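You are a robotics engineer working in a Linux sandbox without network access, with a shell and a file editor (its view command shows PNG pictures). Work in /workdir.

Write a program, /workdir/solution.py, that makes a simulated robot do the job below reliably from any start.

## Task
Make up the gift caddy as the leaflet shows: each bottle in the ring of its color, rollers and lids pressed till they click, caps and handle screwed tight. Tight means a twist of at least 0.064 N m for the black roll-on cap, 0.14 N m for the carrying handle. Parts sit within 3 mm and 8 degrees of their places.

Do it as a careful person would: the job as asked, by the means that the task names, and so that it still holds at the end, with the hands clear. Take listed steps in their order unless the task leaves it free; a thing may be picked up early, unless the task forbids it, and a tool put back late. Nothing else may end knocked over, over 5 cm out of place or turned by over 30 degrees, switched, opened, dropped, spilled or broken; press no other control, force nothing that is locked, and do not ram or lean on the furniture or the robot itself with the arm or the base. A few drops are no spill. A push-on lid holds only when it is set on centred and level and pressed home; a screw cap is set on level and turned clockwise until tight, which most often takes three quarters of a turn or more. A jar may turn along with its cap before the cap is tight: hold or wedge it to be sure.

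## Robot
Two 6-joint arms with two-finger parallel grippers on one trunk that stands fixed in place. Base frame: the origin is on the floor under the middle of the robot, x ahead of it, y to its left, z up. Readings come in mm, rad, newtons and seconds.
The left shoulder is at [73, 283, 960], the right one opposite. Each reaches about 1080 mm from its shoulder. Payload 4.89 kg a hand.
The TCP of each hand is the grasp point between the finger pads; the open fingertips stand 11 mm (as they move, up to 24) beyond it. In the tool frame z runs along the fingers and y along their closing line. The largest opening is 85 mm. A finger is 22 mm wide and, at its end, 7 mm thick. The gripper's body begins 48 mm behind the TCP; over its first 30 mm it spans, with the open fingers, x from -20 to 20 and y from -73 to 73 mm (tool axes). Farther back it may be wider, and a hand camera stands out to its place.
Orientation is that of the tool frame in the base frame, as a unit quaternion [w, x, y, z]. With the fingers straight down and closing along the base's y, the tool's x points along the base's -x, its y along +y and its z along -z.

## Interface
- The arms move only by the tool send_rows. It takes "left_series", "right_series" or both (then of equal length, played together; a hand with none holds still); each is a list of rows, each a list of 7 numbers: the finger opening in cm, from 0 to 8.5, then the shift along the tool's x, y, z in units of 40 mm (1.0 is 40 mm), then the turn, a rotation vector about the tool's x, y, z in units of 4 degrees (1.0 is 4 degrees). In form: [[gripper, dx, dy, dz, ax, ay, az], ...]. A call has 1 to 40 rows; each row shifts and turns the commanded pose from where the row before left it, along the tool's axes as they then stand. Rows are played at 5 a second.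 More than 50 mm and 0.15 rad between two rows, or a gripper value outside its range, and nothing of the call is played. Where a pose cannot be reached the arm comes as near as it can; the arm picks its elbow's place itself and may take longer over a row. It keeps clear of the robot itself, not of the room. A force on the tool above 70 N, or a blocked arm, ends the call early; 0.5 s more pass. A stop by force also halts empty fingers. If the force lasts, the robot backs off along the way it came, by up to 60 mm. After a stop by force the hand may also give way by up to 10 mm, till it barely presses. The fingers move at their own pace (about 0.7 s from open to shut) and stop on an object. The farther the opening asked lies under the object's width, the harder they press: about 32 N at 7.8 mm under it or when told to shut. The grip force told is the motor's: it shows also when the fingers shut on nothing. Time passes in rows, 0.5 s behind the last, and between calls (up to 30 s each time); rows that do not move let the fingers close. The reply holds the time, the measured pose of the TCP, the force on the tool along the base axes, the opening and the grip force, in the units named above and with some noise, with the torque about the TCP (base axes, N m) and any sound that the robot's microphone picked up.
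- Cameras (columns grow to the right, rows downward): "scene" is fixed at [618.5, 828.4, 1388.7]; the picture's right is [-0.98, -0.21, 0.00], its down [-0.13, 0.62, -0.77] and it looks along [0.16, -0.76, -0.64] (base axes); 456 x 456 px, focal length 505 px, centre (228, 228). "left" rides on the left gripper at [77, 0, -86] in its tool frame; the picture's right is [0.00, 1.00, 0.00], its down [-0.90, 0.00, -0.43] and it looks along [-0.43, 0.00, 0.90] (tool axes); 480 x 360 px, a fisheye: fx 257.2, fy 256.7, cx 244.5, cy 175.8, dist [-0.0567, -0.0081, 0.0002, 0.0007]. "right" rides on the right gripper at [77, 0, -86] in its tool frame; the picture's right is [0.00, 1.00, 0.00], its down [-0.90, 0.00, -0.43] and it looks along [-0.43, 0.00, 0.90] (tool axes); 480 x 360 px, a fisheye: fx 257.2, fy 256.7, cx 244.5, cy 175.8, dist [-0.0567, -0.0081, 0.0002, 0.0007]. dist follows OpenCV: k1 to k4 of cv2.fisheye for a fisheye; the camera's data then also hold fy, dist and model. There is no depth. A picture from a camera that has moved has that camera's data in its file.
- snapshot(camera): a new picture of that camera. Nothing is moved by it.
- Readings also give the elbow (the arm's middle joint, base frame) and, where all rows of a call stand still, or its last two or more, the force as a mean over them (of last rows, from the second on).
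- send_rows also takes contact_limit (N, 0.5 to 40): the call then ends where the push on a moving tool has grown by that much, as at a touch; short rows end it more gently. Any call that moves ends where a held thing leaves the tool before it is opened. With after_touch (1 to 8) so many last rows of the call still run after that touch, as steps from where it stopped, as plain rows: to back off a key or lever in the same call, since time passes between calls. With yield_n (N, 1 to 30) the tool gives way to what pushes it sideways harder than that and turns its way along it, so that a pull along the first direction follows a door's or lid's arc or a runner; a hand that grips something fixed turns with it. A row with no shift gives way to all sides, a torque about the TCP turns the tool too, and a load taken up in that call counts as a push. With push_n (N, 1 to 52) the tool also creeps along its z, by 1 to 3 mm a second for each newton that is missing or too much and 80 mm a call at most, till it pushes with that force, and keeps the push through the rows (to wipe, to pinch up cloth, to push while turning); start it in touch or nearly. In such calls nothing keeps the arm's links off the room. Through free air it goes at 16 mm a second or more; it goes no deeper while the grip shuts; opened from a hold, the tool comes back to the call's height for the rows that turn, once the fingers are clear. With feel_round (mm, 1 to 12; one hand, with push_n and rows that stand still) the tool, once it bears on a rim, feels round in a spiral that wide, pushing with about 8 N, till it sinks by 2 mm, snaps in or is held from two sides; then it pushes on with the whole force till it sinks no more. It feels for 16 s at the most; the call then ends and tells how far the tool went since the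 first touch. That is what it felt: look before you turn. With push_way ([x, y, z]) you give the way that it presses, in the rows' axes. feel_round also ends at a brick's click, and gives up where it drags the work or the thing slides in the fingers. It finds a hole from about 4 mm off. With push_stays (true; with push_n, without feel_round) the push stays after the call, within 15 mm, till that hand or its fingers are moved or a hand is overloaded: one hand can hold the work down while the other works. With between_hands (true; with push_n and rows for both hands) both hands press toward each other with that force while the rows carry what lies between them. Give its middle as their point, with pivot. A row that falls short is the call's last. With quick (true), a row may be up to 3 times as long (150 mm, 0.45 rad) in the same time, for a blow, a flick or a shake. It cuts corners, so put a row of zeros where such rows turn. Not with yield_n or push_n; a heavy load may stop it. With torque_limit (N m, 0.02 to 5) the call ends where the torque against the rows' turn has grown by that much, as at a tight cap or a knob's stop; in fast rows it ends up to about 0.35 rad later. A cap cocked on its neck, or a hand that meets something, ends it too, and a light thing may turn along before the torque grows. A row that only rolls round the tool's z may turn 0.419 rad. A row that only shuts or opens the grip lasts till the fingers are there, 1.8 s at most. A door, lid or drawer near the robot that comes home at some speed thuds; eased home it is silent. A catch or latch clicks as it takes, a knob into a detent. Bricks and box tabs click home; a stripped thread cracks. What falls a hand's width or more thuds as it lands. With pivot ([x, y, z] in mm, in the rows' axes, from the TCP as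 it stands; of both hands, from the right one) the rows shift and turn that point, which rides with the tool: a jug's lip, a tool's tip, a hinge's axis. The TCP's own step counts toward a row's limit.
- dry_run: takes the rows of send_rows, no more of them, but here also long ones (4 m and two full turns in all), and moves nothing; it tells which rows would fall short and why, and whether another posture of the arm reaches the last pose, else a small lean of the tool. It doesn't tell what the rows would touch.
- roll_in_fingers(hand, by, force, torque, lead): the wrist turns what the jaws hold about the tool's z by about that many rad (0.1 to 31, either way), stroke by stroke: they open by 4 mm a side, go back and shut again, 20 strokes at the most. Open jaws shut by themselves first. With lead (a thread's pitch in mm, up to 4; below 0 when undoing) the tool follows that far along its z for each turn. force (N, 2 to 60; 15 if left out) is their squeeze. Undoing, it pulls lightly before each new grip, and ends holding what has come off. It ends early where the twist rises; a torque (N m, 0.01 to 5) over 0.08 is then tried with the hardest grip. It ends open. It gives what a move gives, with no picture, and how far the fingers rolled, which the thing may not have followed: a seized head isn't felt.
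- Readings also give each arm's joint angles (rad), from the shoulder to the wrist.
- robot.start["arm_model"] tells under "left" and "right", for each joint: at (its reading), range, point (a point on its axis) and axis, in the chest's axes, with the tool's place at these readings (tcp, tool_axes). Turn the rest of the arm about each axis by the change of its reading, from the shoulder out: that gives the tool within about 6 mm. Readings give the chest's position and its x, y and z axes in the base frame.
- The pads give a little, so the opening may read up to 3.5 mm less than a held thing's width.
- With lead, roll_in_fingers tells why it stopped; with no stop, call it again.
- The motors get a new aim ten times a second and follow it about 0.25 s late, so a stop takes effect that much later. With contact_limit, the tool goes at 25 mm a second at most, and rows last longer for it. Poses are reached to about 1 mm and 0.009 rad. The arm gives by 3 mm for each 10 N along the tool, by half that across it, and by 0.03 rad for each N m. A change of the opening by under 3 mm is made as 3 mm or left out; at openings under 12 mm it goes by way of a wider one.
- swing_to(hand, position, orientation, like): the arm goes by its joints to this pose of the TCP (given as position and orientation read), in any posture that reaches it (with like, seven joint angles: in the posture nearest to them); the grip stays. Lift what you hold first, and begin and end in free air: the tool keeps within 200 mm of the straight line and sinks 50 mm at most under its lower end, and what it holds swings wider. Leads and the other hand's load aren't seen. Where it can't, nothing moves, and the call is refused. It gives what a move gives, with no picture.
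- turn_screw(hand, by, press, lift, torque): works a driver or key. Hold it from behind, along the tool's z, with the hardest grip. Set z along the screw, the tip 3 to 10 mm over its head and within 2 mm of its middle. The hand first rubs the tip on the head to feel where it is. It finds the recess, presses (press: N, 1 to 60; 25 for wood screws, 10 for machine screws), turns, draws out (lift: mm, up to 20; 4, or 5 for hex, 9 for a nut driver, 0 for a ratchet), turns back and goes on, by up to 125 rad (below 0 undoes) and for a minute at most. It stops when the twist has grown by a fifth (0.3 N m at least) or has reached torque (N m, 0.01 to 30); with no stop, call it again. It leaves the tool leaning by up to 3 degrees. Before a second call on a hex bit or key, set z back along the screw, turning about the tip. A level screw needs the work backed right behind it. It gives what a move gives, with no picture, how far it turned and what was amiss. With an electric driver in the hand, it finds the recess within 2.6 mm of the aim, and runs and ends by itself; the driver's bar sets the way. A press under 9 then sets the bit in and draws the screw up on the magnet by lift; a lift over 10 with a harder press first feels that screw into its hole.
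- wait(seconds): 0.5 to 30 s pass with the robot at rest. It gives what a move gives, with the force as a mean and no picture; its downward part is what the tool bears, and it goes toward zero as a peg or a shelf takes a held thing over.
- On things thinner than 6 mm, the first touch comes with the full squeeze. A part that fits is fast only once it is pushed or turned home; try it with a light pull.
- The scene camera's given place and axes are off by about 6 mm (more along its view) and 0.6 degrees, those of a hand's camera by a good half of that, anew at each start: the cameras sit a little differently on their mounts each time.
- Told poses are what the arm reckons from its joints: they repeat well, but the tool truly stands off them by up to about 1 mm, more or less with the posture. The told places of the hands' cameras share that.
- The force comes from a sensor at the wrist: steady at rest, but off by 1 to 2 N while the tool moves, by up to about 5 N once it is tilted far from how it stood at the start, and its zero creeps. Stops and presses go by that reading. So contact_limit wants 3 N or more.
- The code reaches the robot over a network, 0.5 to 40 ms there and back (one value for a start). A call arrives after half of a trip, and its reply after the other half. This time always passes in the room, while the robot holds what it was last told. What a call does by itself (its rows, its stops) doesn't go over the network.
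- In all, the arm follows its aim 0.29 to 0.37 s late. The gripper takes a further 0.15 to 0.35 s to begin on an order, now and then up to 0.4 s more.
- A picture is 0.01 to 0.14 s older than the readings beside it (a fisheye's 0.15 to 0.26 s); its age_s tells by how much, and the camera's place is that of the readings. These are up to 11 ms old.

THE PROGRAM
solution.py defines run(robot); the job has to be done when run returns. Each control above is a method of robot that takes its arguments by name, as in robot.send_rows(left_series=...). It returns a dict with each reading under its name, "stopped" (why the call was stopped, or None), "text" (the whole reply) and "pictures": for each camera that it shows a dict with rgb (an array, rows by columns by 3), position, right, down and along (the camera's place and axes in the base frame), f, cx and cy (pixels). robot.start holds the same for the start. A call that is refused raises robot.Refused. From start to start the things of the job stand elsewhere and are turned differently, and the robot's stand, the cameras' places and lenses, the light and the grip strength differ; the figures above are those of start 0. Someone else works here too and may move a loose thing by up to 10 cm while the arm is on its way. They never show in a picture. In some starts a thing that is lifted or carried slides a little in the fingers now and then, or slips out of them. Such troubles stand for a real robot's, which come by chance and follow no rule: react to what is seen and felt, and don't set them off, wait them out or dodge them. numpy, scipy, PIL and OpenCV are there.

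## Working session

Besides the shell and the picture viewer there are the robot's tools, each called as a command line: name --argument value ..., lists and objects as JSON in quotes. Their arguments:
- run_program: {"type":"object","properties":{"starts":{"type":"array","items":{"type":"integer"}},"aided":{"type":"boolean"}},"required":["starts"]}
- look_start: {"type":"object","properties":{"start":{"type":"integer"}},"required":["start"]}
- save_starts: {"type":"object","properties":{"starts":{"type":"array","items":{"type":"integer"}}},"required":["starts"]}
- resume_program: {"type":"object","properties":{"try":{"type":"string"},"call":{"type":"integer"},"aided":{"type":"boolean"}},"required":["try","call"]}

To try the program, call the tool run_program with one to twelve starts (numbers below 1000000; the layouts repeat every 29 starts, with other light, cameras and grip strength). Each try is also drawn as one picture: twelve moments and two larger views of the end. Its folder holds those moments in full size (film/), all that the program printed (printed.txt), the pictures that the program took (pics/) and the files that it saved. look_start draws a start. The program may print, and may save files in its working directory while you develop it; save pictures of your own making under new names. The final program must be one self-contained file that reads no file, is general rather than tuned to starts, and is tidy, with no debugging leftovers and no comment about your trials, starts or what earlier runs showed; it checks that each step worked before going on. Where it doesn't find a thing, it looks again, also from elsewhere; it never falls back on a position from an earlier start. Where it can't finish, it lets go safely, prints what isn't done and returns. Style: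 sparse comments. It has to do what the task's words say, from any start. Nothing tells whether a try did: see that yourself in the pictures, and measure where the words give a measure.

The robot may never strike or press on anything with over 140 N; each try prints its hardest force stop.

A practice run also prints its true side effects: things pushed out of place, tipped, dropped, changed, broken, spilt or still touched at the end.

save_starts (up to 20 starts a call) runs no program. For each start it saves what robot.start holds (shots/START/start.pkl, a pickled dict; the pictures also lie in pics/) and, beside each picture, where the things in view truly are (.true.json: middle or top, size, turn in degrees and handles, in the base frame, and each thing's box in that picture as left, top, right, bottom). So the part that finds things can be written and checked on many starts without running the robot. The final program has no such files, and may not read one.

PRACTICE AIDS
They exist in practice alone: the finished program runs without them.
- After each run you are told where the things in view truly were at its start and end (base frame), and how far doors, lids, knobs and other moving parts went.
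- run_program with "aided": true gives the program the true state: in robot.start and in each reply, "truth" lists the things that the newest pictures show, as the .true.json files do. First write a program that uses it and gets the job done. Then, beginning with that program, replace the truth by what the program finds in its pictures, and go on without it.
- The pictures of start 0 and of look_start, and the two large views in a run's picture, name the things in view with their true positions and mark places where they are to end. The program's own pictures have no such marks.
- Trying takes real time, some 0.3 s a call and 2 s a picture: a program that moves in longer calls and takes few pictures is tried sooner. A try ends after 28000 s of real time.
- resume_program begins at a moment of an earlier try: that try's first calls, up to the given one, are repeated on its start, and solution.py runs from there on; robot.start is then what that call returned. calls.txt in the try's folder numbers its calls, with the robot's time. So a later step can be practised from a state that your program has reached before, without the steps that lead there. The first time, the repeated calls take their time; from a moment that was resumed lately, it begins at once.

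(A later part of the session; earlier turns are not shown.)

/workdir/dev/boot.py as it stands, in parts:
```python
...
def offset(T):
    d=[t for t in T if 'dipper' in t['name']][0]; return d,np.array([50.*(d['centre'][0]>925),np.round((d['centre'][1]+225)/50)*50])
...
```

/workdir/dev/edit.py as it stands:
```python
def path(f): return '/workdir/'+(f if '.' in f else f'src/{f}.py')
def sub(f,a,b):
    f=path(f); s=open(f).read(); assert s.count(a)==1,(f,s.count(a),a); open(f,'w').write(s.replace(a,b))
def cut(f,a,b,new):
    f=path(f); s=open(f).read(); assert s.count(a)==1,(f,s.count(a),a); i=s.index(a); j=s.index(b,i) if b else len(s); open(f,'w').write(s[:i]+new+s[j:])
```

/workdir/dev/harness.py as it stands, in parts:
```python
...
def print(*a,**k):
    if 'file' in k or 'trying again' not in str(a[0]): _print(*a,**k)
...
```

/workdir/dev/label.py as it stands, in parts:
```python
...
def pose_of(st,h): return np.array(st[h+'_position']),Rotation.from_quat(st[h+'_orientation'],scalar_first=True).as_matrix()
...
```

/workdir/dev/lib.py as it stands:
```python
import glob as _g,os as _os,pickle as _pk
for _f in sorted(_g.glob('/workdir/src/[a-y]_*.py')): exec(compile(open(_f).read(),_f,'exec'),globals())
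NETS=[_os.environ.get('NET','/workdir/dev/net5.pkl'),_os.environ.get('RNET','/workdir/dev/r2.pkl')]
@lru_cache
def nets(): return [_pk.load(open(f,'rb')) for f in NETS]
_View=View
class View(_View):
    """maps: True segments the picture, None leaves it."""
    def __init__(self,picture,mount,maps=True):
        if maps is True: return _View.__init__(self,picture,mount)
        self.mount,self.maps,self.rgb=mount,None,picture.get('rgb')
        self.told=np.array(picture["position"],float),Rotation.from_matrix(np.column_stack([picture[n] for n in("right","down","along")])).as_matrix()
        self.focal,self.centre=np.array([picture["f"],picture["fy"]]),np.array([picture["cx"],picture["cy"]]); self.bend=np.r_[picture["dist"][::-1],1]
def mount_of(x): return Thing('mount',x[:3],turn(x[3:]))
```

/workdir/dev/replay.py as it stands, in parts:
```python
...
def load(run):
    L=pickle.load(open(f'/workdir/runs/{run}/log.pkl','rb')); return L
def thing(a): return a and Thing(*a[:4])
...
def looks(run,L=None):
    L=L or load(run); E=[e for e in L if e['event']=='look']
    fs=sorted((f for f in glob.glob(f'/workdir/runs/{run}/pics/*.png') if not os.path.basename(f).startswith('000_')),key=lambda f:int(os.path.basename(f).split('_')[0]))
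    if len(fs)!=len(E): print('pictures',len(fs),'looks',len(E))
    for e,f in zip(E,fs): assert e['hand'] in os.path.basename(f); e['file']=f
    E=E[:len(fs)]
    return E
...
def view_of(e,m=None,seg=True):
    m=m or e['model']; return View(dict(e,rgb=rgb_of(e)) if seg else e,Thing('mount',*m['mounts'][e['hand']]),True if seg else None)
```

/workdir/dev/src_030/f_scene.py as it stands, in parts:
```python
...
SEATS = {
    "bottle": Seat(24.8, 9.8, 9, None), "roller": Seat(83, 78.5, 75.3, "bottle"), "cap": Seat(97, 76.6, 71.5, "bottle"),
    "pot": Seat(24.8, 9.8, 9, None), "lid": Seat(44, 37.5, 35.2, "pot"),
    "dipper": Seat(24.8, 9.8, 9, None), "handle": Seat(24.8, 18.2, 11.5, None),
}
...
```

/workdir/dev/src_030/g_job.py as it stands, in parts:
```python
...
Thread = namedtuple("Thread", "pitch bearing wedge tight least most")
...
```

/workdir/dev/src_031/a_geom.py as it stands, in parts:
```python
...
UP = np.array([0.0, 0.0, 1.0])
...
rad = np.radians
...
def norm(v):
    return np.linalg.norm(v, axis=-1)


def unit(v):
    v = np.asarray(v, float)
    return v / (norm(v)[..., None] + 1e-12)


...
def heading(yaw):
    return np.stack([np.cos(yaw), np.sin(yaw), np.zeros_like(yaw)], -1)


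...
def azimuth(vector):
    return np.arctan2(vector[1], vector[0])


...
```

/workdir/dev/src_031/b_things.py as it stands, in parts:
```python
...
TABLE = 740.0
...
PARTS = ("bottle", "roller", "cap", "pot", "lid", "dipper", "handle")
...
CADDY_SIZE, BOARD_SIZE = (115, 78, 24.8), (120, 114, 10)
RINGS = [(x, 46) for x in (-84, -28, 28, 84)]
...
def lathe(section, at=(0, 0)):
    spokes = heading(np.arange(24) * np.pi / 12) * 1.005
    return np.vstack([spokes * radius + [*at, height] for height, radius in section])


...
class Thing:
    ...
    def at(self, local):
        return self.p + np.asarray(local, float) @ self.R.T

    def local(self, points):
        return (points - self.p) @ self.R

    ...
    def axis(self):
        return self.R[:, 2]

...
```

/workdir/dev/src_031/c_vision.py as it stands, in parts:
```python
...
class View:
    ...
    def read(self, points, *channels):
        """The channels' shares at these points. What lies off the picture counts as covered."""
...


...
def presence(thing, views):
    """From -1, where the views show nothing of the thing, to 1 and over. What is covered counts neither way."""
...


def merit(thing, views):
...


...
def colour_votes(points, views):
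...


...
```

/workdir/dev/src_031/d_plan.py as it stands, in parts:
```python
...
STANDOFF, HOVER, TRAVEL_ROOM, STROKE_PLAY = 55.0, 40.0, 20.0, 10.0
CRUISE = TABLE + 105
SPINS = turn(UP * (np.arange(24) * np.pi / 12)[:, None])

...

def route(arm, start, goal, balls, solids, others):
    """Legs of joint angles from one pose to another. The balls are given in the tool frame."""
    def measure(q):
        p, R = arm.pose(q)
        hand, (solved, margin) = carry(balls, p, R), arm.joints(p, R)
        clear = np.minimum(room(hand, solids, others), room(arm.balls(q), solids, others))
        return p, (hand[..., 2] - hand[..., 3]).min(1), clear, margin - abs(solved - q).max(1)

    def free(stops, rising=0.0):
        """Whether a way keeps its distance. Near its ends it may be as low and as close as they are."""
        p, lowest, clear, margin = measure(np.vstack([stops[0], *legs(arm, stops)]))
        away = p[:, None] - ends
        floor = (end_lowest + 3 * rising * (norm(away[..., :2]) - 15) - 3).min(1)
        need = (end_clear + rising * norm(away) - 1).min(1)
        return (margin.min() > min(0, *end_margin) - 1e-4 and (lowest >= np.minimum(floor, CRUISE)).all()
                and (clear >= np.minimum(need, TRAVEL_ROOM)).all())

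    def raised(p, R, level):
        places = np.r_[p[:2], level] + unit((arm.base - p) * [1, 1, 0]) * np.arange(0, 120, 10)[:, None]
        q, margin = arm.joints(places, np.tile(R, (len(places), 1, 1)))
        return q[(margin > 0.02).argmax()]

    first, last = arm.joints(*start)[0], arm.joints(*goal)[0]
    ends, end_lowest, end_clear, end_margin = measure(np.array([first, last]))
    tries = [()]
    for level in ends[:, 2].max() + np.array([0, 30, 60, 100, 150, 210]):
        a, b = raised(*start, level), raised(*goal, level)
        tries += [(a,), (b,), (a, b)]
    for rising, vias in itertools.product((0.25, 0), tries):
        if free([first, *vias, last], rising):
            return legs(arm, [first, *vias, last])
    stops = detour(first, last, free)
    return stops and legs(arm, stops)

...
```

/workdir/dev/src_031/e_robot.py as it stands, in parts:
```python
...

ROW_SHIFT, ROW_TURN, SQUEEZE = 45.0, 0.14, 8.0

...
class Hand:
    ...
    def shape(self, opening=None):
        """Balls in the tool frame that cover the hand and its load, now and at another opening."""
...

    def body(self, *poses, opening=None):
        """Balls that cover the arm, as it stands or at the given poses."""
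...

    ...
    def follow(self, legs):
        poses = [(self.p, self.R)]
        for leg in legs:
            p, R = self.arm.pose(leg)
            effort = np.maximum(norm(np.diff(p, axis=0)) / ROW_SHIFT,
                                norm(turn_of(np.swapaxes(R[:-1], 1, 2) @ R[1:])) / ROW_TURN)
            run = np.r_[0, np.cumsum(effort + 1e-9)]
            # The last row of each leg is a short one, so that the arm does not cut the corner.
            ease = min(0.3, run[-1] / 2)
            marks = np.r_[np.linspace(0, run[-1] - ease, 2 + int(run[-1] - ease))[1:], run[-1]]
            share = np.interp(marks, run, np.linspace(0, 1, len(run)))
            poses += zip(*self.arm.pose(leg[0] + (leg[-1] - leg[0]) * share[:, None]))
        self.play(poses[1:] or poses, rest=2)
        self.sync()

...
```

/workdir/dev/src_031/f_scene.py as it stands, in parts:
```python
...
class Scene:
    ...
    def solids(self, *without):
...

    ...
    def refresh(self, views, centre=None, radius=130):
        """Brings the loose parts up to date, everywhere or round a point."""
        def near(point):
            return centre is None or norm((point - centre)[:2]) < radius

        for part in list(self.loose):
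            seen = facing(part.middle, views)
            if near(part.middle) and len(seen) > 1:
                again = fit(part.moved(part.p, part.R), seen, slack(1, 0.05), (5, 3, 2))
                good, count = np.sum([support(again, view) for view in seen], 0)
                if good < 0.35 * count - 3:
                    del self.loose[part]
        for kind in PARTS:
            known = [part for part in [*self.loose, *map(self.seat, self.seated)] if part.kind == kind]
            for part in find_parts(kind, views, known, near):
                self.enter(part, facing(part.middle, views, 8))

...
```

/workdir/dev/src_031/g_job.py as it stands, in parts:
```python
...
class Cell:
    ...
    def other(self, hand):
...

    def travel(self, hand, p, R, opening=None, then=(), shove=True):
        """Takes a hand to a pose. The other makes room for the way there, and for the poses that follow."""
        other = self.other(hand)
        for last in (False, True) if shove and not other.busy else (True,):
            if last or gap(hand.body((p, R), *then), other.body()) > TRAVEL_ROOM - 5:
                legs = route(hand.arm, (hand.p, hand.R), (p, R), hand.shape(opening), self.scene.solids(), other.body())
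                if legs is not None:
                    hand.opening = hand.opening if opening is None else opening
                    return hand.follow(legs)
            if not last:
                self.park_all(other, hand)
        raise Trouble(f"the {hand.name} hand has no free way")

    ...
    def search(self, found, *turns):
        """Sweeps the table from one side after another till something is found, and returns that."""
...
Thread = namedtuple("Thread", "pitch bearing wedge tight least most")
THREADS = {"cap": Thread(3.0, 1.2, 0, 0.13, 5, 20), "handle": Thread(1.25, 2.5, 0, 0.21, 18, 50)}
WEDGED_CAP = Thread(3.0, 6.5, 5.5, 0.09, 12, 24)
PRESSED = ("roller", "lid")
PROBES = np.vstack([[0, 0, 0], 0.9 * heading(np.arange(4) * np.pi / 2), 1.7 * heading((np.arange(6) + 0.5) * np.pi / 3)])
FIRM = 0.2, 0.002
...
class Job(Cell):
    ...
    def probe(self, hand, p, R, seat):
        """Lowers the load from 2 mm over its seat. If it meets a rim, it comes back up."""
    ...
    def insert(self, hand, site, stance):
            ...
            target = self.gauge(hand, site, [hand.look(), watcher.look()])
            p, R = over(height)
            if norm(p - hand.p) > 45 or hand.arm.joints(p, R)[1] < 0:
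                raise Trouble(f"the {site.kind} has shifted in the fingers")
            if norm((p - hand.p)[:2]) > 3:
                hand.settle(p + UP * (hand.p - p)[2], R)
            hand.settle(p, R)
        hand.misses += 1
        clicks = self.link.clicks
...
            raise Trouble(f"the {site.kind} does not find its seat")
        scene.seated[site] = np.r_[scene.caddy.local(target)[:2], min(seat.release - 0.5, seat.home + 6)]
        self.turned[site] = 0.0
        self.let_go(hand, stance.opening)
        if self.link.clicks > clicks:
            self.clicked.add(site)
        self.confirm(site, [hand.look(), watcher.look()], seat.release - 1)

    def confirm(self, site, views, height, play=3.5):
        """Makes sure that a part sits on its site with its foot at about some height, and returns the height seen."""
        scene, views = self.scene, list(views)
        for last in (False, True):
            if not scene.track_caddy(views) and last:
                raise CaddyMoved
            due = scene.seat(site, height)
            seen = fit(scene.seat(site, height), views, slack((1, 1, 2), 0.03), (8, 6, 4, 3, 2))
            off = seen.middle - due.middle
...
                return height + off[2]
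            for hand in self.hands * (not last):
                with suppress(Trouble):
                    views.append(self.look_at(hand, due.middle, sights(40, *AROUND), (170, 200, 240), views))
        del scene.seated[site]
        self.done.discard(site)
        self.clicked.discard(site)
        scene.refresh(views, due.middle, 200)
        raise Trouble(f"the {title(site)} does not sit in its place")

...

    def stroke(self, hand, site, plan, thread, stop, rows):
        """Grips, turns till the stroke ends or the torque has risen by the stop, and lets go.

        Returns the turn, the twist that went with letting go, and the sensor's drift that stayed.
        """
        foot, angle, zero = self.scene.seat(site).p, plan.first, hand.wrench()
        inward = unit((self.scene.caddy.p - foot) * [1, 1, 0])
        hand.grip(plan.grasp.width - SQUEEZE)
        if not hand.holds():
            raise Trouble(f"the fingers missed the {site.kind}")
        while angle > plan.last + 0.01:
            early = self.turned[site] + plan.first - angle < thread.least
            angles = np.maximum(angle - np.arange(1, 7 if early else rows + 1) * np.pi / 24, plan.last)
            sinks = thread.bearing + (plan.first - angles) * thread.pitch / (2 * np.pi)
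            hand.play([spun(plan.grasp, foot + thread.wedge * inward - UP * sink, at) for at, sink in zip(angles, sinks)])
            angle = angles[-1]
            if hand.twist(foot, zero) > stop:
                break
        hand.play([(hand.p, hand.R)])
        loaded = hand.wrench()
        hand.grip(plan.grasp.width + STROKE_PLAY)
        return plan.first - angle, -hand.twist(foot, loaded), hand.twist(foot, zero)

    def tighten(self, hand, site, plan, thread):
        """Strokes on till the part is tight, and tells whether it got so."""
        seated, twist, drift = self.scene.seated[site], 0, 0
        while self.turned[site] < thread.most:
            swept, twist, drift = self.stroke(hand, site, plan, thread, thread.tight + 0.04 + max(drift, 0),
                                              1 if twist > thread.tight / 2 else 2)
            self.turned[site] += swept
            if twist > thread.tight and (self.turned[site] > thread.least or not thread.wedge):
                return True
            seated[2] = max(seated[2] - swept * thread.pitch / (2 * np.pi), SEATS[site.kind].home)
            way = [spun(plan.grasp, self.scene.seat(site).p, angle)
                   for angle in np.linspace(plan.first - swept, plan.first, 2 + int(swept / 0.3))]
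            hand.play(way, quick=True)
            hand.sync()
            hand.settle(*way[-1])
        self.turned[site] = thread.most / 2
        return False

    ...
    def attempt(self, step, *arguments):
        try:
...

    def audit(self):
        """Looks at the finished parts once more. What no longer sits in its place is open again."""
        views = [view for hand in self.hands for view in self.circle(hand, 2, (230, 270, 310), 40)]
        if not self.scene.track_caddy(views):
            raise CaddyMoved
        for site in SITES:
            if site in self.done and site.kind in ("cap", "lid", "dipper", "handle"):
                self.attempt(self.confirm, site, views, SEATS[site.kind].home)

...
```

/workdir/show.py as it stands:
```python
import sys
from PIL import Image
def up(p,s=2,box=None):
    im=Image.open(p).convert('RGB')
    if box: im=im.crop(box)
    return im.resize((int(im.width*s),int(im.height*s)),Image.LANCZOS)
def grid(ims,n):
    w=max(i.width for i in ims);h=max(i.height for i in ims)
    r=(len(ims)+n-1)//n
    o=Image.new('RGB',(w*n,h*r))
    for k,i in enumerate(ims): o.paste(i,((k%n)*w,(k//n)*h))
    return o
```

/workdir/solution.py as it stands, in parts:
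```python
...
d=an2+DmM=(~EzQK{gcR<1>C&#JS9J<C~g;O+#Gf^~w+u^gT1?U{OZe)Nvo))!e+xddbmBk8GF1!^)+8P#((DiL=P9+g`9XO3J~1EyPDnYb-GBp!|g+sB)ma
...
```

```bash
cd /workdir/dev; for s in 117 121 122 124 118; do echo == $s; awk '/-- handle/{f=1} f' ../runs/031_start$s/log.txt | grep -v "probe\|stroke\|put_down" | cut -c1-170 | head -22; done
```

```text
== 117
1949.8 -- handle (0, 0) real 3636 cpu 142
1961.8 pick right handle [841.1, -398.5, 756.8] [0.08, -1.0, -0.01] lean 17 open 17
1971.6  got 12.0
1981.7  gauge dp [0.0, 0.0, 0.0] da 0.0 target [-0.35, 0.22] agree [0.2, 0.63, 0.35, 0.65]
1984.7  gauge dp [0.0, 0.0, 0.0] da 0.0 target [0.06, -0.18] agree [0.2, 0.41, 0.0, 0.67]
2033.1 TROUBLE the handle does not find its seat
2038.4 -- handle (0, 0) real 3815 cpu 144
2041.4  gauge dp [0.03, -0.04, -0.11] da 0.0 target [0.04, 0.29] agree [0.41, 0.59, 0.36, 0.66]
2044.3  gauge dp [0.0, 0.0, 0.0] da 0.0 target [0.13, -0.1] agree [0.23, 0.44, 0.0, 0.67]
2077.1  confirm handle [0.16, -1.16, -0.37] tilt 1.0 agree 0.72 merit 1.03
2077.1 -- handle (0, 0) real 3897 cpu 145
2217.7  confirm handle [-0.1, -0.38, -1.56] tilt 0.5 agree 0.61 merit 0.92
2236.1  confirm cap [-0.97, -0.63, -0.52] tilt 1.0 agree 0.74 merit 1.38
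2236.1  confirm cap [-0.85, 0.47, -0.39] tilt 0.7 agree 0.69 merit 1.33
2236.1  confirm cap [-0.23, 0.16, -0.32] tilt 0.4 agree 0.68 merit 1.14
2236.1  confirm cap [0.56, -1.34, -0.7] tilt 0.9 agree 0.64 merit 1.06
2236.1  confirm lid [0.93, 0.48, -0.6] tilt 0.9 agree 0.73 merit 1.32
2236.1  confirm lid [0.13, 0.12, -0.72] tilt 1.2 agree 0.76 merit 1.33
2236.1  confirm lid [0.12, 0.61, -0.14] tilt 1.4 agree 0.79 merit 1.27
2236.1  confirm dipper [0.32, 0.65, -0.11] tilt 0.9 agree 0.64 merit 0.67
2236.1  confirm handle [-0.28, 0.07, -0.29] tilt 0.2 agree 0.53 merit 0.66
2242.5 real 4239 cpu 148
== 121
1729.7 -- handle (0, 0) real 3340 cpu 89
1741.4 pick right handle [874.3, -463.2, 755.9] [0.19, 0.97, 0.18] lean 36 open 30
1751.0  got 11.9
1763.1  gauge dp [0.0, 0.0, 0.0] da 0.0 target [0.41, -0.07] agree [0.59, 0.31, 0.68, 0.61]
1766.1  gauge dp [0.0, 0.0, 0.0] da 0.0 target [0.11, 0.1] agree [0.13, 0.23, 0.69, 0.57]
1813.7 TROUBLE the handle does not find its seat
1818.9 -- handle (0, 0) real 3535 cpu 91
1821.9  gauge dp [0.0, 0.0, 0.0] da 0.0 target [-0.32, -0.19] agree [0.59, 0.21, 0.66, 0.65]
1823.6  gauge dp [7.16, -0.02, -2.91] da 4.8 target [0.21, 0.08] agree [0.16, 0.6, 0.7, 0.62]
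1835.2  confirm handle [-0.73, -0.32, -1.18] tilt 0.3 agree 0.56 merit 0.83
1835.2 -- handle (0, 0) real 3568 cpu 93
1980.3  confirm handle [-0.2, -0.21, -1.44] tilt 1.0 agree 0.60 merit 0.92
2005.8  confirm cap [-0.0, 0.09, -0.12] tilt 1.6 agree 0.63 merit 0.98
2005.8  confirm cap [-0.74, 0.18, -0.28] tilt 1.2 agree 0.59 merit 1.02
2005.8  confirm cap [-0.4, -0.02, -0.88] tilt 2.1 agree 0.62 merit 1.11
2005.8  confirm cap [-1.02, 0.04, -1.13] tilt 1.2 agree 0.80 merit 1.31
2005.8  confirm lid [-0.04, -0.49, -0.23] tilt 1.0 agree 0.78 merit 1.40
2005.8  confirm lid [0.21, 0.48, -0.12] tilt 0.8 agree 0.75 merit 1.40
2005.8  confirm lid [0.97, 0.21, -0.47] tilt 1.1 agree 0.70 merit 1.27
2005.8  confirm dipper [-0.11, -0.39, -0.01] tilt 0.2 agree 0.56 merit 0.78
2005.8  confirm handle [0.43, -0.2, -0.16] tilt 0.3 agree 0.63 merit 0.88
2013.5 real 3949 cpu 96
== 122
1646.7 -- handle (0, 0) real 3298 cpu 81
1664.9 pick right handle [887.8, -412.1, 756.6] [0.77, -0.64, -0.04] lean 2 open 30
1674.8  got 11.6
1695.6 put down [790.0, -500.0, 755.0] [0.71, 0.71, 0.0]
1695.6 -- handle (0, 0) real 3374 cpu 92
1707.9 pick right handle [792.8, -504.6, 751.9] [0.71, 0.7, 0.08] lean 25 open 30
1717.5  got 12.0
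1729.5  gauge dp [-0.6, -0.05, -3.64] da 3.6 target [-0.1, 0.41] agree [0.63, 0.43, 0.56, 0.58]
1732.7  gauge dp [2.13, -0.01, 0.61] da 1.8 target [0.26, -0.12] agree [0.0, 0.58, 0.39, 0.59]
1783.0  confirm handle [-1.03, -0.72, -0.78] tilt 0.3 agree 0.61 merit 0.87
1783.0 -- handle (0, 0) real 3531 cpu 94
1925.2  confirm handle [0.38, 0.36, -0.63] tilt 0.5 agree 0.53 merit 0.77
1947.4  confirm cap [0.23, 0.69, -1.32] tilt 1.0 agree 0.65 merit 1.01
1947.4  confirm cap [-0.32, -0.45, -0.79] tilt 0.5 agree 0.57 merit 0.97
1947.4  confirm cap [-0.47, -1.12, -0.43] tilt 1.3 agree 0.75 merit 1.24
1947.4  confirm cap [-0.05, 0.23, -1.02] tilt 0.4 agree 0.81 merit 1.43
1947.4  confirm lid [1.01, -0.52, 0.04] tilt 1.5 agree 0.64 merit 1.10
1947.4  confirm lid [1.11, -0.05, 0.88] tilt 1.0 agree 0.63 merit 1.11
1947.4  confirm lid [0.65, -0.26, -0.87] tilt 0.7 agree 0.61 merit 1.22
1947.4  confirm dipper [0.68, -0.24, -0.39] tilt 0.9 agree 0.59 merit 0.82
1947.4  confirm handle [0.13, -0.01, -0.35] tilt 0.3 agree 0.70 merit 0.88
1953.8 real 3900 cpu 97
== 124
1960.4 -- handle (0, 0) real 3681 cpu 130
1973.2 pick right handle [882.0, -455.0, 752.3] [-0.98, 0.14, 0.1] lean 26 open 30
1983.4  got 12.0
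1994.3  gauge dp [1.45, 0.02, 0.11] da 0.0 target [-0.02, -0.04] agree [0.45, 0.58, 0.56, 0.56]
1996.1  gauge dp [-0.1, -0.11, -0.02] da 0.1 target [0.08, 0.09] agree [0.4, 0.57, 0.49, 0.55]
2044.7 TROUBLE the handle does not find its seat
2050.0 -- handle (0, 0) real 3886 cpu 133
2053.1  gauge dp [0.0, 0.0, 0.0] da 0.0 target [0.17, -0.01] agree [0.37, 0.41, 0.49, 0.56]
2056.1  gauge dp [0.0, 0.0, 0.0] da 0.0 target [-0.28, -0.22] agree [0.26, 0.32, 0.46, 0.57]
2104.4 TROUBLE the handle does not find its seat
2109.8 -- handle (0, 0) real 4023 cpu 134
2130.1 put down [820.0, -530.0, 755.0] [0.71, 0.71, 0.0]
2130.1 -- handle (0, 0) real 4057 cpu 137
2140.4 pick right handle [817.8, -529.7, 752.4] [0.7, 0.71, 0.08] lean 26 open 30
2150.3  got 12.0
2162.8  gauge dp [0.0, 0.0, 0.0] da 0.0 target [0.12, 0.03] agree [0.41, 0.41, 0.65, 0.66]
2165.8  gauge dp [0.0, 0.0, 0.0] da 0.0 target [-0.12, -0.03] agree [0.45, 0.41, 0.62, 0.67]
2177.7  confirm handle [-0.1, 0.47, -0.48] tilt 0.8 agree 0.69 merit 1.06
2177.7 -- handle (0, 0) real 4130 cpu 139
2327.3  confirm handle [-0.91, -0.33, -1.39] tilt 0.7 agree 0.72 merit 1.04
2351.5  confirm cap [-0.7, -0.1, -0.43] tilt 0.5 agree 0.80 merit 1.37
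2351.5  confirm cap [0.62, 0.88, -0.09] tilt 1.6 agree 0.71 merit 1.17
== 118
1686.9 -- handle (0, 0) real 3321 cpu 84
1698.0 pick right handle [921.0, -399.4, 758.1] [-0.15, 0.97, 0.19] lean 35 open 30
1708.5  got 12.0
1721.4  gauge dp [-0.05, 0.04, 0.04] da 0.0 target [0.34, 0.43] agree [0.58, 0.43, 0.63, 0.67]
1724.5  gauge dp [-0.08, -0.04, 0.01] da 0.0 target [-0.03, -0.23] agree [0.68, 0.38, 0.64, 0.65]
1757.3  confirm handle [0.6, 0.62, -1.05] tilt 1.2 agree 0.63 merit 0.96
1757.3 -- handle (0, 0) real 3445 cpu 86
1905.1  confirm handle [0.75, -0.46, -1.28] tilt 0.5 agree 0.68 merit 1.01
1926.7  confirm cap [0.52, -0.37, -0.29] tilt 1.5 agree 0.73 merit 1.36
1926.7  confirm cap [-0.93, -0.16, -0.39] tilt 1.1 agree 0.73 merit 1.30
1926.7  confirm cap [-0.54, 1.41, -0.19] tilt 2.3 agree 0.64 merit 1.05
1926.7  confirm cap [-0.19, 0.22, -1.0] tilt 1.1 agree 0.64 merit 0.93
1926.7  confirm lid [0.48, 0.78, -0.38] tilt 1.1 agree 0.69 merit 1.24
1926.7  confirm lid [0.48, 0.69, -0.39] tilt 0.0 agree 0.74 merit 1.29
1926.7  confirm lid [0.53, 0.48, -0.47] tilt 1.3 agree 0.73 merit 1.23
1926.7  confirm dipper [1.15, 1.03, -1.28] tilt 2.1 agree 0.47 merit 0.54
1943.7  confirm handle [0.12, 0.5, -0.29] tilt 0.9 agree 0.69 merit 0.85
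1949.2 real 3835 cpu 90
```

```bash
cd /workdir/dev; export OPENBLAS_NUM_THREADS=1; (nohup python mk2.py b $(ls ../runs | grep ^031_) > mk31.log 2>&1 &) ; cat > moved.py <<'E'
# true parts that the model does not know, first sighting of each
import sys
from replay import *
for run in sorted(os.listdir('/workdir/runs')):
    if not any(run.startswith(a) for a in sys.argv[1:]) or not os.path.exists(f'/workdir/runs/{run}/log.pkl'): continue
    L=load(run); on=False; told=[]; site=None; lastp=None
    for e in L:
        on|=e['event']=='survey'
        if e['event']=='advance': site=e['site']
        if e['event']=='trouble': print('   ',run[9:],'%.0f'%e['t'],e['text'][:60])
        if not on or e['event']!='look': continue
        m=e['model']; c=thing(m['caddy'])
        for t in e['truth'] or []:
            k=[k for k in PARTS if t['name'].endswith(k)]
            if not k or (abs(c.local(np.array(t['centre'])))[:2]<CADDY_SIZE[:2]).all() or t['centre'][2]>800: continue
            D=[norm(thing(a).middle-t['centre']) for a in m['loose'] if a[0]==k[0]]
            if min(D,default=99)>8 and not any(norm(np.subtract(t['centre'],x))<8 for x in told):
                told.append(t['centre']); print(run[9:],'%.0f'%e['t'],e['tag'],'site',site and site[0],k[0],t['centre'],t['tilt'],'off %.0f'%min(D,default=99))
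E
python moved.py 031 | cut -c1-150
```

```text
    113 346 the fingers missed the roller
113 359 fetch site roller roller [804.0, 192.0, 758.0] 90 off 81
    113 365 the roller is not where it was
114 86 fetch site bottle bottle [975.0, 234.0, 753.0] 90 off 8
114 96 fetch site bottle bottle [899.0, 331.0, 787.0] 0 off 55
    114 347 stopped in row 2 (right hand): the held thing left the tool;
    114 624 the roller slipped out of the fingers
114 630 find site roller roller [835.0, 256.0, 758.0] 90 off 99
    114 1571 the pot slipped out of the fingers
114 1579 find site pot pot [389.0, -237.0, 17.0] 0 off 99
114 1690 find site pot dipper [893.0, -225.0, 794.0] 0 off 99
    114 1759 no pot was found
    114 1878 no pot was found
    114 1997 no pot was found
    114 2096 the fingers missed the lid
115 76 fetch site bottle bottle [976.0, 289.0, 753.0] 90 off 14
    115 171 the bottle is not where it was
115 1310 fetch site pot dipper [893.0, -175.0, 794.0] 0 off 99
    116 1640 the dipper is not where it was
116 1648 find site dipper dipper [893.0, -175.0, 794.0] 0 off 99
117 79 find site bottle dipper [893.0, -275.0, 794.0] 0 off 99
117 248 fetch site bottle bottle [1024.0, 295.0, 753.0] 90 off 54
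    117 248 the bottle is not where it was
    117 2033 the handle does not find its seat
    118 1054 the cap is not where it was
    118 1438 the pot does not find its seat
119 1242 fetch site pot dipper [885.0, -177.0, 794.0] 0 off 99
120 78 fetch site bottle bottle [976.0, 293.0, 753.0] 90 off 11
120 78 fetch site bottle dipper [900.0, -226.0, 794.0] 0 off 9
    121 1386 the lid slipped out of the fingers
121 1426 find site lid dipper [893.0, -275.0, 794.0] 0 off 99
    121 1814 the handle does not find its seat
123 78 fetch site bottle bottle [981.0, 346.0, 753.0] 90 off 12
124 78 fetch site bottle dipper [943.0, -225.0, 794.0] 0 off 9
    124 612 the roller is not where it was
124 621 find site roller roller [1036.0, 330.0, 748.0] 90 off 99
    124 2045 the handle does not find its seat
    124 2104 the handle does not find its seat
```

```bash
cd /workdir/dev; export OPENBLAS_NUM_THREADS=1; cat > probes.py <<'E'
# insertions that took more than one probe: where it went in, in the frame (across the closing line, along it)
import sys,re
from replay import *
from label import pose_of
for run in sorted(os.listdir('/workdir/runs')):
    if not any(run.startswith(a) for a in sys.argv[1:]) or not os.path.exists(f'/workdir/runs/{run}/log.pkl'): continue
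    L=load(run); T=open(f'/workdir/runs/{run}/log.txt').read().split('\n'); P=[]
    for l in T:
        if m:=re.search(r'^ *([\d.]+) .*probe \w (\[.*?\]) F (\[.*?\])',l): P.append((float(m[1]),np.array(eval(m[2])),np.array(eval(m[3]))))
        elif P and ('confirm' in l or 'TROUBLE' in l):
            if P[-1][0]-P[0][0]>6:
                g=[e for e in L if e['event']=='gauge' and e['t']<P[0][0]][-1]; R=pose_of(g['state'],g['hand'])[1]; y=unit(R[:,1]*[1,1,0]); d=P[-1][1]-P[0][1]; ld=thing(g['model']['loads'][g['hand']])
                print(run[9:],'%.0f'%P[0][0],g['site'][0],'%.0fs'%(P[-1][0]-P[0][0]),'FAIL' if 'TROUBLE' in l else np.round([d@np.cross(y,UP),d@y],1),'lean %.0f'%np.degrees(np.arccos(-R[2,2])),'lever %.0f'%norm(ld.p),'lowest %.1f'%(min(p[1][2] for p in P)-P[0][1][2]))
            P=[]
E
python probes.py 031
```

```text
114 1522 pot 18s [-1.  0.] lean 0 lever 44 lowest -16.3
114 2046 lid 8s [1.7 0.1] lean 15 lever 27 lowest -9.2
115 1610 dipper 17s [-0.6 -0.1] lean 14 lever 71 lowest -15.5
116 1139 cap 12s [0.5 1.2] lean 0 lever 30 lowest -22.5
117 1408 cap 12s [ 0.9 -0.5] lean 45 lever 36 lowest -22.8
117 1989 handle 44s FAIL lean 75 lever 72 lowest -2.4
117 2048 handle 24s [ 0.9 -0.5] lean 75 lever 72 lowest -7.8
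118 1393 pot 44s FAIL lean 31 lever 46 lowest -5.1
118 1729 handle 25s [1.5 0.5] lean 45 lever 76 lowest -9.3
120 1259 pot 16s [-0.8  0. ] lean 0 lever 45 lowest -16.2
120 1391 pot 8s [ 0.7 -0.8] lean 15 lever 44 lowest -16.8
121 1770 handle 44s FAIL lean 45 lever 88 lowest -0.6
122 599 roller 24s [ 1.5 -1.4] lean 60 lever 28 lowest -5.5
122 1739 handle 40s [-3.   0.3] lean 63 lever 96 lowest -7.8
123 1686 handle 9s [ 0.1 -1.1] lean 75 lever 103 lowest -9.5
124 1999 handle 46s FAIL lean 60 lever 89 lowest -1.7
124 2059 handle 45s FAIL lean 60 lever 89 lowest -2.5
```

```bash
cd /workdir/dev; export OPENBLAS_NUM_THREADS=1; python evh.py 117@1962 121@1741 124@1973 122@1708 118@1698 123@1660; cat mk2.py
```

```text
# labels for the pictures of aided runs
from refine import *
import replay,copy,time
from replay import load,looks,thing,rgb_of
NAMES={'bottle':'bottle','pot':'pot','dipper':'dipper','roller':'roller','cap':'cap','lid':'lid','handle':'handle'}
COL={'lavender':'lavender','tea':'green','rose':'rose','citrus':'citrus'}
def axis_at(t,az): return heading(np.float64(az))*np.sin(rad(t))+UP*np.cos(rad(t))
def to_frame(v,p,R):
    u=copy.copy(v); u.told=((v.told[0]-p)@R,R.T@v.told[1]); return u
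def from_frame(t,p,R): return t.moved(p+R@t.p,R@t.R)
def ang(a,b): return np.degrees(np.arccos(np.clip(a@b,-1,1)))
def label_run(run,most=190,verbose=True):
    L=load(run); E=looks(run,L); lay=int(run.split('start')[1])%29; sv=[e for e in L if e['event']=='survey']
    if not sv: return []
    M0=sv[0]['model']; F=pickle.load(open(f'/workdir/dev/fits/{58+lay}.pkl','rb')) if lay<28 else None
    clean=undump(F['things']) if F else []
    table=F['table'] if F else (round((M0['bounds']['p'][1,0]-M0['bounds']['half'][1,0]-593)/50)*50+593,round((M0['bounds']['p'][2,1]+M0['bounds']['half'][2,1]+643)/50)*50-643)
    grasp=0
    for e in L:
        grasp+=e['event']=='pick'; e['grasp']=grasp
    keep=[]
    for e in E:
        if e['tag']=='survey': e['model']=M0
        e['sig']=np.r_[e['position'],100*np.array(e['along']),e['state'][OTHER[e['hand']]+'_position']]
        if all(o['grasp']!=e['grasp'] or norm(o['sig']-e['sig'])>6 for o in keep): keep.append(e)
    rng=np.random.default_rng(0)
    def worth(e):
        ld=[a[0] for a in e['model']['loads'].values() if a]
        return rng.random()+.6*bool(ld)+.5*any(k in('roller','handle','dipper') for k in ld)+.2*(e['tag']=='survey')+.3*(e['tag']=='screw')
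    ids=sorted(np.argsort([-worth(e) for e in keep])[:most]); E=[keep[i] for i in ids]
    V=[]; clusters=[]; caddy=thing(M0['caddy'])
    fixed=[t for t in clean if t.kind not in PARTS and t.kind!='caddy'] or [*map(thing,M0['boards']),thing(M0['leaflet'])]
    for e in E:
        e['rgb']=rgb_of(e); v=View(e,Thing('mount',*M0['mounts'][e['hand']])); V.append(v); m=e['model']; st=e['state']
        v.img=(np.sqrt(cv2.GaussianBlur(e['rgb'].astype(np.float32),(0,0),.5)/255+.01)*1.5).astype(np.float16)
        e['tool']={h:pose_of(st,h) for h in HANDS}; items=[]; c=thing(m['caddy'])
        tc=[t for t in e['truth'] if 'caddy' in t['name']]; e['bad']=False
        def fits(c): return norm(c.p[:2]-tc[0]['centre'][:2])<2.2 and abs((np.degrees(azimuth(c.R[:,0]))-tc[0]['yaw']+180)%360-180)<1.3
        if not tc or fits(c): caddy=c if tc else caddy
        elif not fits(caddy): caddy=Thing('caddy',[*tc[0]['centre'][:2],740],turn(UP*rad(tc[0]['yaw'])))
        e['caddy']=caddy=caddy.moved([*caddy.p[:2],740],caddy.R)
        loads={h:from_frame(thing(a),*e['tool'][h]) for h,a in m['loads'].items() if a and st[h+'_grasp_force']>8}
        sc=Scene(0); sc.caddy=caddy; sc.seated={Site(*k):x for k,x in m['seated'].items()}
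        model=[(t,h) for h,t in loads.items()]+[(thing(a),None) for a in m['loose']]+[(sc.seat(k),None) for k in sc.seated]
        for t in e['truth']:
            k=t['name'].split()[-1]
            if k not in PARTS: continue
            it=dict(kind=k,c=np.array(t['centre']),tilt=t['tilt'],yaw=t['yaw'],colour=COL.get(t['name'].split()[0]) if k=='bottle' else None,hand=None,guess=None,true=True)
            near=[x for x in model if x[0].kind==k and norm(x[0].middle-it['c'])<(14+LENGTH[k]/4 if x[1] else 9)]
            if near: x=min(near,key=lambda x:norm(x[0].middle-it['c'])); model.remove(x); it['guess'],it['hand']=x
            items.append(it)
        for t,h in model:
            if sum(i['kind']==t.kind for i in items)<COUNT[t.kind]:
                items.append(dict(kind=t.kind,c=t.middle,tilt=tilt(t),yaw=None,colour=t.colour if t.kind=='bottle' else None,hand=h,guess=t,true=False,cut=len(e['truth'])>=16 and t.kind in('cap','lid','handle')))
        for it in items:
            p,R=it['frame']=e['tool'][it['hand']] if it['hand'] else (np.zeros(3),np.eye(3)); it['lc']=(it['c']-p)@R; it['e']=e; it['v']=v
            for C in clusters:
                a=C[0]
                if a['kind']==it['kind'] and a['hand']==it['hand'] and norm(np.mean([x['lc'] for x in C[-5:]],0)-it['lc'])<(2.6 if it['hand'] else 1.5) and (a['e']['grasp']==e['grasp'] if it['hand'] else abs(a['tilt']-it['tilt'])<4 and (it['tilt']<5 or it['tilt']>175 or not(a['true'] and it['true']) or abs((a['yaw']-it['yaw']+180)%360-180)<5)):
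                    C.append(it); break
            else: clusters.append([it])
        e['items']=items
    def compose(e):
        return [e['caddy'],*fixed,*[it['thing'] for it in e['items'] if it.get('thing')]]
    # first poses
    for C in clusters:
        a=([x for x in C if x['true']] or C)[0]; k=a['kind']; T=[x for x in C if x['true']] or C; c=np.mean([x['lc'] for x in T],0); R=a['frame'][1]
        same=[t for t in clean if t.kind==k and not a['hand'] and norm(t.middle-c)<(1.6 if a['true'] else 5) and (abs(tilt(t)-a['tilt'])<7 or not a['true'])]
        if same and a['true'] and 80<a['tilt']<100 and abs(np.sin(azimuth(same[0].axis)-rad(a['yaw'])))<.97: same=[]
        if same: opts=[same[0].moved(same[0].p,same[0].R)]
        elif not a['true']: opts=[cand(k,c,a['guess'].axis@R)]
        elif a['tilt']<1.5 and not a['hand'] or a['tilt']>178.5: opts=[cand(k,c,axis_at(180*(a['tilt']>90),0)@R)]
        else:
            A=[axis_at(a['tilt'],z)@R for z in (rad(a['yaw'])+np.array([1,-1])*np.pi/2 if abs(a['tilt']-90)<3 else np.arange(72)*np.pi/36)]
            miss=[np.sqrt(np.mean([(ang(x['frame'][1]@u,UP)-x['tilt'])**2 for x in T]))+(max(abs(u[1])-.03,0)*20*(abs(a['guess'].axis@R[:,1])<.1)+.03*ang(u,a['guess'].axis@R) if a['hand'] else 0) for u in A]
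            opts=[]
            for i in np.argsort(miss):
                if miss[i]<min(miss)+2.5 and all(ang(A[i],o.axis)>14 for o in opts): opts.append(cand(k,c,A[i]))
        if a['hand'] and abs(opts[0].axis[1])<.1:
            for o in opts: o.p[1]-=o.middle[1]
        C[0]['opts']=opts; C[0]['clean']=bool(same); C[0]['c0']=c
        for x in C: x['thing']=from_frame(opts[0],*x['frame']); x['thing'].colour=x['colour']
    # cameras, by what stands still
    for e,v in zip(E,V):
        still=[t for t in [e['caddy'],*fixed,*[it['thing'] for it in e['items'] if not it['hand'] and it['kind'] in('pot','lid','cap','bottle')]] if t.kind!='leaflet' and dot(unit(t.middle-v.eye),v.axes[:,2])>.4]
        old=v.eye,v.axes; m0=v.mount; v.mount=m0.moved(m0.p,m0.R); still=[t.moved(t.p,t.R) for t in still]
        adjust({v.mount:slack(.5,.002),**{t:slack((.4,.4,.05),1e-4,.004) for t in still}},[(t,v) for t in still],(4,3,2))
        dR=v.axes@old[1].T; p,R=e['tool'][e['hand']]; e['tool'][e['hand']]=(v.eye+dR@(p-old[0]),dR@R); e['shift']=v.eye-old[0]
        for it in e['items']:
            if it['hand']: it['frame']=e['tool'][it['hand']]
        e['things']={id(t):t for t in still}
    def occlude(e,v):
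        C=Canvas(v)
        for t in compose(e):
            for P in SHAPES[t.kind][0].pieces: C.draw(P,t.p,t.R,1)
        v.depth=C.z.astype(np.float16); C.c[:]=0
        for h in HANDS:
            for P in gripper(min(max(e['state'][h+'_gripper_width'],0),85.3)): C.draw(P,*e['tool'][h],2,cache=False)
        v.robot=cv2.dilate((C.c==2).astype(np.uint8),np.ones((5,5)))>0
    for e,v in zip(E,V): occlude(e,v)
    class W:
        def __init__(s,v): s.__dict__=dict(v.__dict__); s.img=v.img.astype(np.float32); s.depth=v.depth.astype(np.float32)
    WV=type('WV',(W,View),{})
    for C in clusters:
        a=C[0]; k=a['kind']; true=any(x['true'] for x in C)
        vs=[WV(u) for u in near_views(a['opts'][0],[to_frame(x['v'],*x['frame']) for x in C if not a['hand'] or x['e']['hand']==a['hand']],8)]
        if a['hand']: vs=vs[:4]
        best=a['opts'][0]; a['score']=None
        if vs:
            level=not a['hand'] and (abs(best.axis[2])>.9999 or abs(best.axis[2])<.02)
            prior=slack((.9,.3,.9) if a['hand'] else .15 if a['clean'] else .3 if true else 1,(1e-3 if level else .006 if a['clean'] else .012 if LENGTH[k]>60 else .03),.03 if level else None)/4*len(vs)
            opts=[pfit(o,vs,prior*(1 if len(a['opts'])==1 else np.r_[1,1,1,.3,.3,.3]),(4,3,2,2,1.5)) for o in a['opts'][:10]]
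            best=max(opts,key=lambda o:pscore(o,vs)+(len(opts)>1)*.5*merit(o,vs)+.03*(o is opts[0])); a['score']=pscore(best,vs); a['agree']=agreement(best,vs)
        a['best']=best
        for x in C:
            t=x['thing']=from_frame(best,*x['frame']); t.colour=x['colour']; x['cluster']=a
            if x['hand'] and x['hand']!=x['e']['hand'] and near_views(t,[x['v']]): pfit(t,[WV(x['v'])],slack(.5,.004),(3,2,2,1.5)); x['moved']=t.middle-from_frame(best,*x['frame']).middle
    out=[]
    for e,v in zip(E,V):
        off=set()
        for it in e['items']:
            t=it['thing']; a=it['cluster']
            if not it['true']:
                if not it['cut']:
                    C=Canvas(v); [C.draw(P,t.p,t.R,1) for P in SHAPES[t.kind][0].pieces]; n=((C.c>0)&(C.z<v.depth+1)&~v.robot).sum()
                    if n>400: it['thing']=None; off.add(t.kind)
                elif not a['clean'] and a['score'] is not None and a['score']<.12 and a['agree']<.3: off.add(t.kind); e['bad']=bool(it['hand'])
        off|={k for k in('cap','lid','handle') if len(e['truth'])>=16 and sum(i['kind']==k for i in e['items'])<COUNT[k]}
        h=e['hand']; o=OTHER[h]; far=e['tool'][o]; mv=[it['moved'] for it in e['items'] if 'moved' in it]
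        code=render(e,v,compose(e),table,own=e['tool'][h],far=(far[0]+sum(mv),far[1]))
        e['code']=code; e['off']=tuple(off); v.img=v.depth=v.robot=v.maps=None
        if not e['bad']: out.append(e)
    if verbose: print(run,len(out),'pictures; shift rms',np.std([e['shift'] for e in E],0).round(2),'off',sum(bool(e['off']) for e in out),'held',' '.join('%s%.2f'%(C[0]['kind'][0],C[0]['score'] or 0) for C in clusters if C[0]['hand']),flush=True)
    for e,v in zip(E,V): e['view']=v
    return out
def weight(e):
    ld=[a[0] for a in e['model']['loads'].values() if a]; return 1+.5*bool(ld)+.7*any(k in('roller','handle') for k in ld)
if __name__=='__main__':
    for run in sys.argv[2:]:
        t=time.time(); out=label_run(run)
        if out:
            pack(f'/workdir/ds/{sys.argv[1]}/{run}',[(e['rgb'],e['code'],e['off'],weight(e)) for e in out])
            pickle.dump([dict(file=e['file'],tag=e['tag'],hand=e['hand'],view=(e['view'].told,e['view'].mount.p,e['view'].mount.R),tool=e['tool'],caddy=dump([e['caddy']])[0],things=[(*dump([i['thing']])[0],i['hand'],i['true']) for i in e['items'] if i['thing']]) for e in out],open(f'/workdir/ds/{sys.argv[1]}/{run}.info','wb'))
        print('%.0fs'%(time.time()-t),flush=True)
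```

View /workdir/v/a.png

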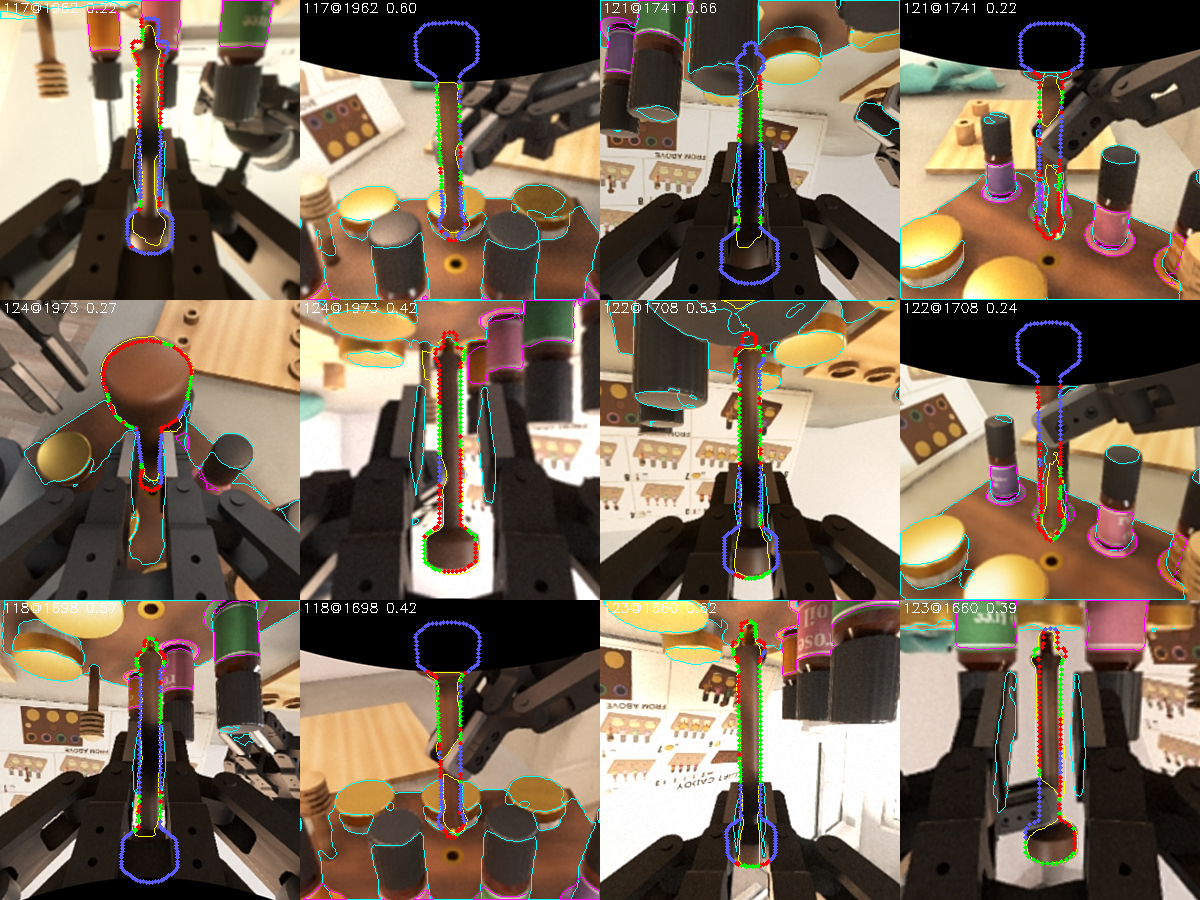

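```bash
cd /workdir/dev; export OPENBLAS_NUM_THREADS=1; cat > e1.py <<'E'
from edit import *
sub('g_job','''            if merit(seen, views) > 0.6 and norm(off[:2]) < 3 and abs(off[2]) < play and seen.axis[2] > 0.985:''',
'''            if merit(seen, views) > (0.3 if last else 0.6) and max(norm(off[:2]), off[2], 20 * norm(seen.axis[:2])) < play:''')
sub('g_job','''self.attempt(self.confirm, site, views, SEATS[site.kind].home)''','''self.attempt(self.confirm, site, views, SEATS[site.kind].home, 8)''')
sub('f_scene','''                if good < 0.35 * count - 3:''','''                if good < 0.35 * count - 3 and presence(again, seen) < 0.15:''')
sub('d_plan','def route(arm, start, goal, balls, solids, others):','def route(arm, start, goal, balls, solids, others, cruise):')
sub('d_plan','np.minimum(floor, CRUISE)','np.minimum(floor, cruise)')
sub('d_plan','np.array([0, 30, 60, 100, 150, 210])','np.array([0, 15, 30, 50, 70, 100, 150, 210])')
sub('d_plan','CRUISE = TABLE + 105\n','CRUISE, LOADED_CRUISE = TABLE + 105, TABLE + 45\n')
sub('g_job','''                legs = route(hand.arm, (hand.p, hand.R), (p, R), hand.shape(opening), self.scene.solids(), other.body())''',
'''                legs = route(hand.arm, (hand.p, hand.R), (p, R), hand.shape(opening), self.scene.solids(), other.body(),
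                             LOADED_CRUISE if hand.load else CRUISE)''')
sub('e_robot','''norm(np.diff(p, axis=0)) / ROW_SHIFT,''','''norm(np.diff(p, axis=0)) / (LOADED_ROW_SHIFT if self.load else ROW_SHIFT),''')
sub('e_robot','ROW_SHIFT, ROW_TURN, SQUEEZE = 45.0, 0.14, 8.0','ROW_SHIFT, LOADED_ROW_SHIFT, ROW_TURN, SQUEEZE = 45.0, 28.0, 0.14, 8.0')
sub('g_job','''PROBES = np.vstack([[0, 0, 0], 0.9 * heading(np.arange(4) * np.pi / 2), 1.7 * heading((np.arange(6) + 0.5) * np.pi / 3)])''',
'''# Where to feel for a seat, along the pads and across them. Across them a load's place is better known.
PROBES = sorted(((0.9 * (i + j % 2 / 2), 0.8 * j) for i in range(-5, 6) for j in range(-2, 3)),
                key=lambda offset: np.hypot(offset[0], 1.6 * offset[1]))''')
sub('g_job','''        clicks = self.link.clicks
        if not any(self.probe(hand, p + aside, R, seat) for aside in PROBES):''','''        clicks, sides = self.link.clicks, heading(azimuth(R[:, 1]) + rad([90, 0]))
        if not any(self.probe(hand, p + aside @ sides, R, seat) for aside in PROBES[:17 * hand.misses]):''')
sub('g_job','''THREADS = {"cap": Thread(3.0, 1.2, 0, 0.13, 5, 20), "handle": Thread(1.25, 2.5, 0, 0.21, 18, 50)}''',
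'''THREADS = {"cap": Thread(3.0, 1.2, 0, 0.15, 7.5, 20), "handle": Thread(1.25, 2.5, 0, 0.21, 22, 50)}''')
sub('g_job','def stroke(self, hand, site, plan, thread, stop, rows):','def stroke(self, hand, site, plan, thread, stop):')
sub('g_job','np.arange(1, 7 if early else rows + 1)','np.arange(1, 7 if early else 2)')
sub('g_job','''        seated, twist, drift = self.scene.seated[site], 0, 0
''','''        seated, drift = self.scene.seated[site], 0
''')
sub('g_job','''thread.tight + 0.04 + max(drift, 0),
                                              1 if twist > thread.tight / 2 else 2)''','''thread.tight + 0.04 + max(drift, 0))''')
E
python e1.py; python - <<'E'
from replay import *
print(np.round(PROBES[:34],1).tolist())
for run in sorted(os.listdir('/workdir/runs')):
    if run[:3] in('030','031'):
        L=load(run); E=[e for e in looks(run,L) if e['tag']=='survey'][-6:]; m=[e for e in L if e['event']=='survey'][0]['model']; c=thing(m['caddy']); V=[view_of(e,m) for e in E]
        print(run[9:],[int(colour_votes(c.at(lathe([(24.8,16.5)],at)),V).argmax()) for at in RINGS],end=' ')
E
cat mk31.log
```

```text
[[0.0, 0.0], [-0.9, 0.0], [0.9, 0.0], [-0.4, -0.8], [-0.4, 0.8], [0.4, -0.8], [0.4, 0.8], [-1.8, 0.0], [1.8, 0.0], [-1.4, -0.8], [-1.4, 0.8], [1.4, -0.8], [1.4, 0.8], [0.0, -1.6], [0.0, 1.6], [-2.2, -0.8], [-2.2, 0.8], [2.2, -0.8], [2.2, 0.8], [-2.7, 0.0], [2.7, 0.0], [-0.9, -1.6], [-0.9, 1.6], [0.9, -1.6], [0.9, 1.6], [-1.8, -1.6], [-1.8, 1.6], [1.8, -1.6], [1.8, 1.6], [-3.2, -0.8], [-3.2, 0.8], [3.2, -0.8], [3.2, 0.8], [-3.6, 0.0]]
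101 [0, 1, 2, 3] 102 [0, 1, 2, 3] 103 [0, 1, 2, 3] 104 [0, 1, 2, 3] 105 [0, 1, 2, 3] 106 [0, 1, 2, 3] 107 [0, 1, 2, 3] 108 [0, 1, 2, 3] 109 [0, 1, 2, 3] 110 [0, 1, 2, 3] 111 [0, 1, 2, 3] 112 [0, 1, 2, 3] 113 [0, 1, 2, 3] 114 [0, 1, 2, 3] 115 [0, 1, 2, 3] 116 [0, 1, 2, 3] 117 [0, 1, 2, 3] 118 [0, 1, 2, 3] 119 [0, 1, 2, 3] 120 [0, 1, 2, 3] 121 [0, 1, 2, 3] 122 [0, 1, 2, 3] 123 [0, 1, 2, 3] 124 [0, 1, 2, 3] /workdir/dev/mk2.py:96: RuntimeWarning: overflow encountered in cast
  v.depth=C.z.astype(np.float16); C.c[:]=0
031_start113 190 pictures; shift rms [0.25 0.24 0.35] off 0 held b0.55 b0.53 b0.59 b0.53 r0.33 r0.22 r0.09 r0.45 c0.62 c0.66 c0.66 c0.60 p0.45 p0.62 p0.58 l0.58 l0.59 l0.59 d0.64 h0.46
63s
```

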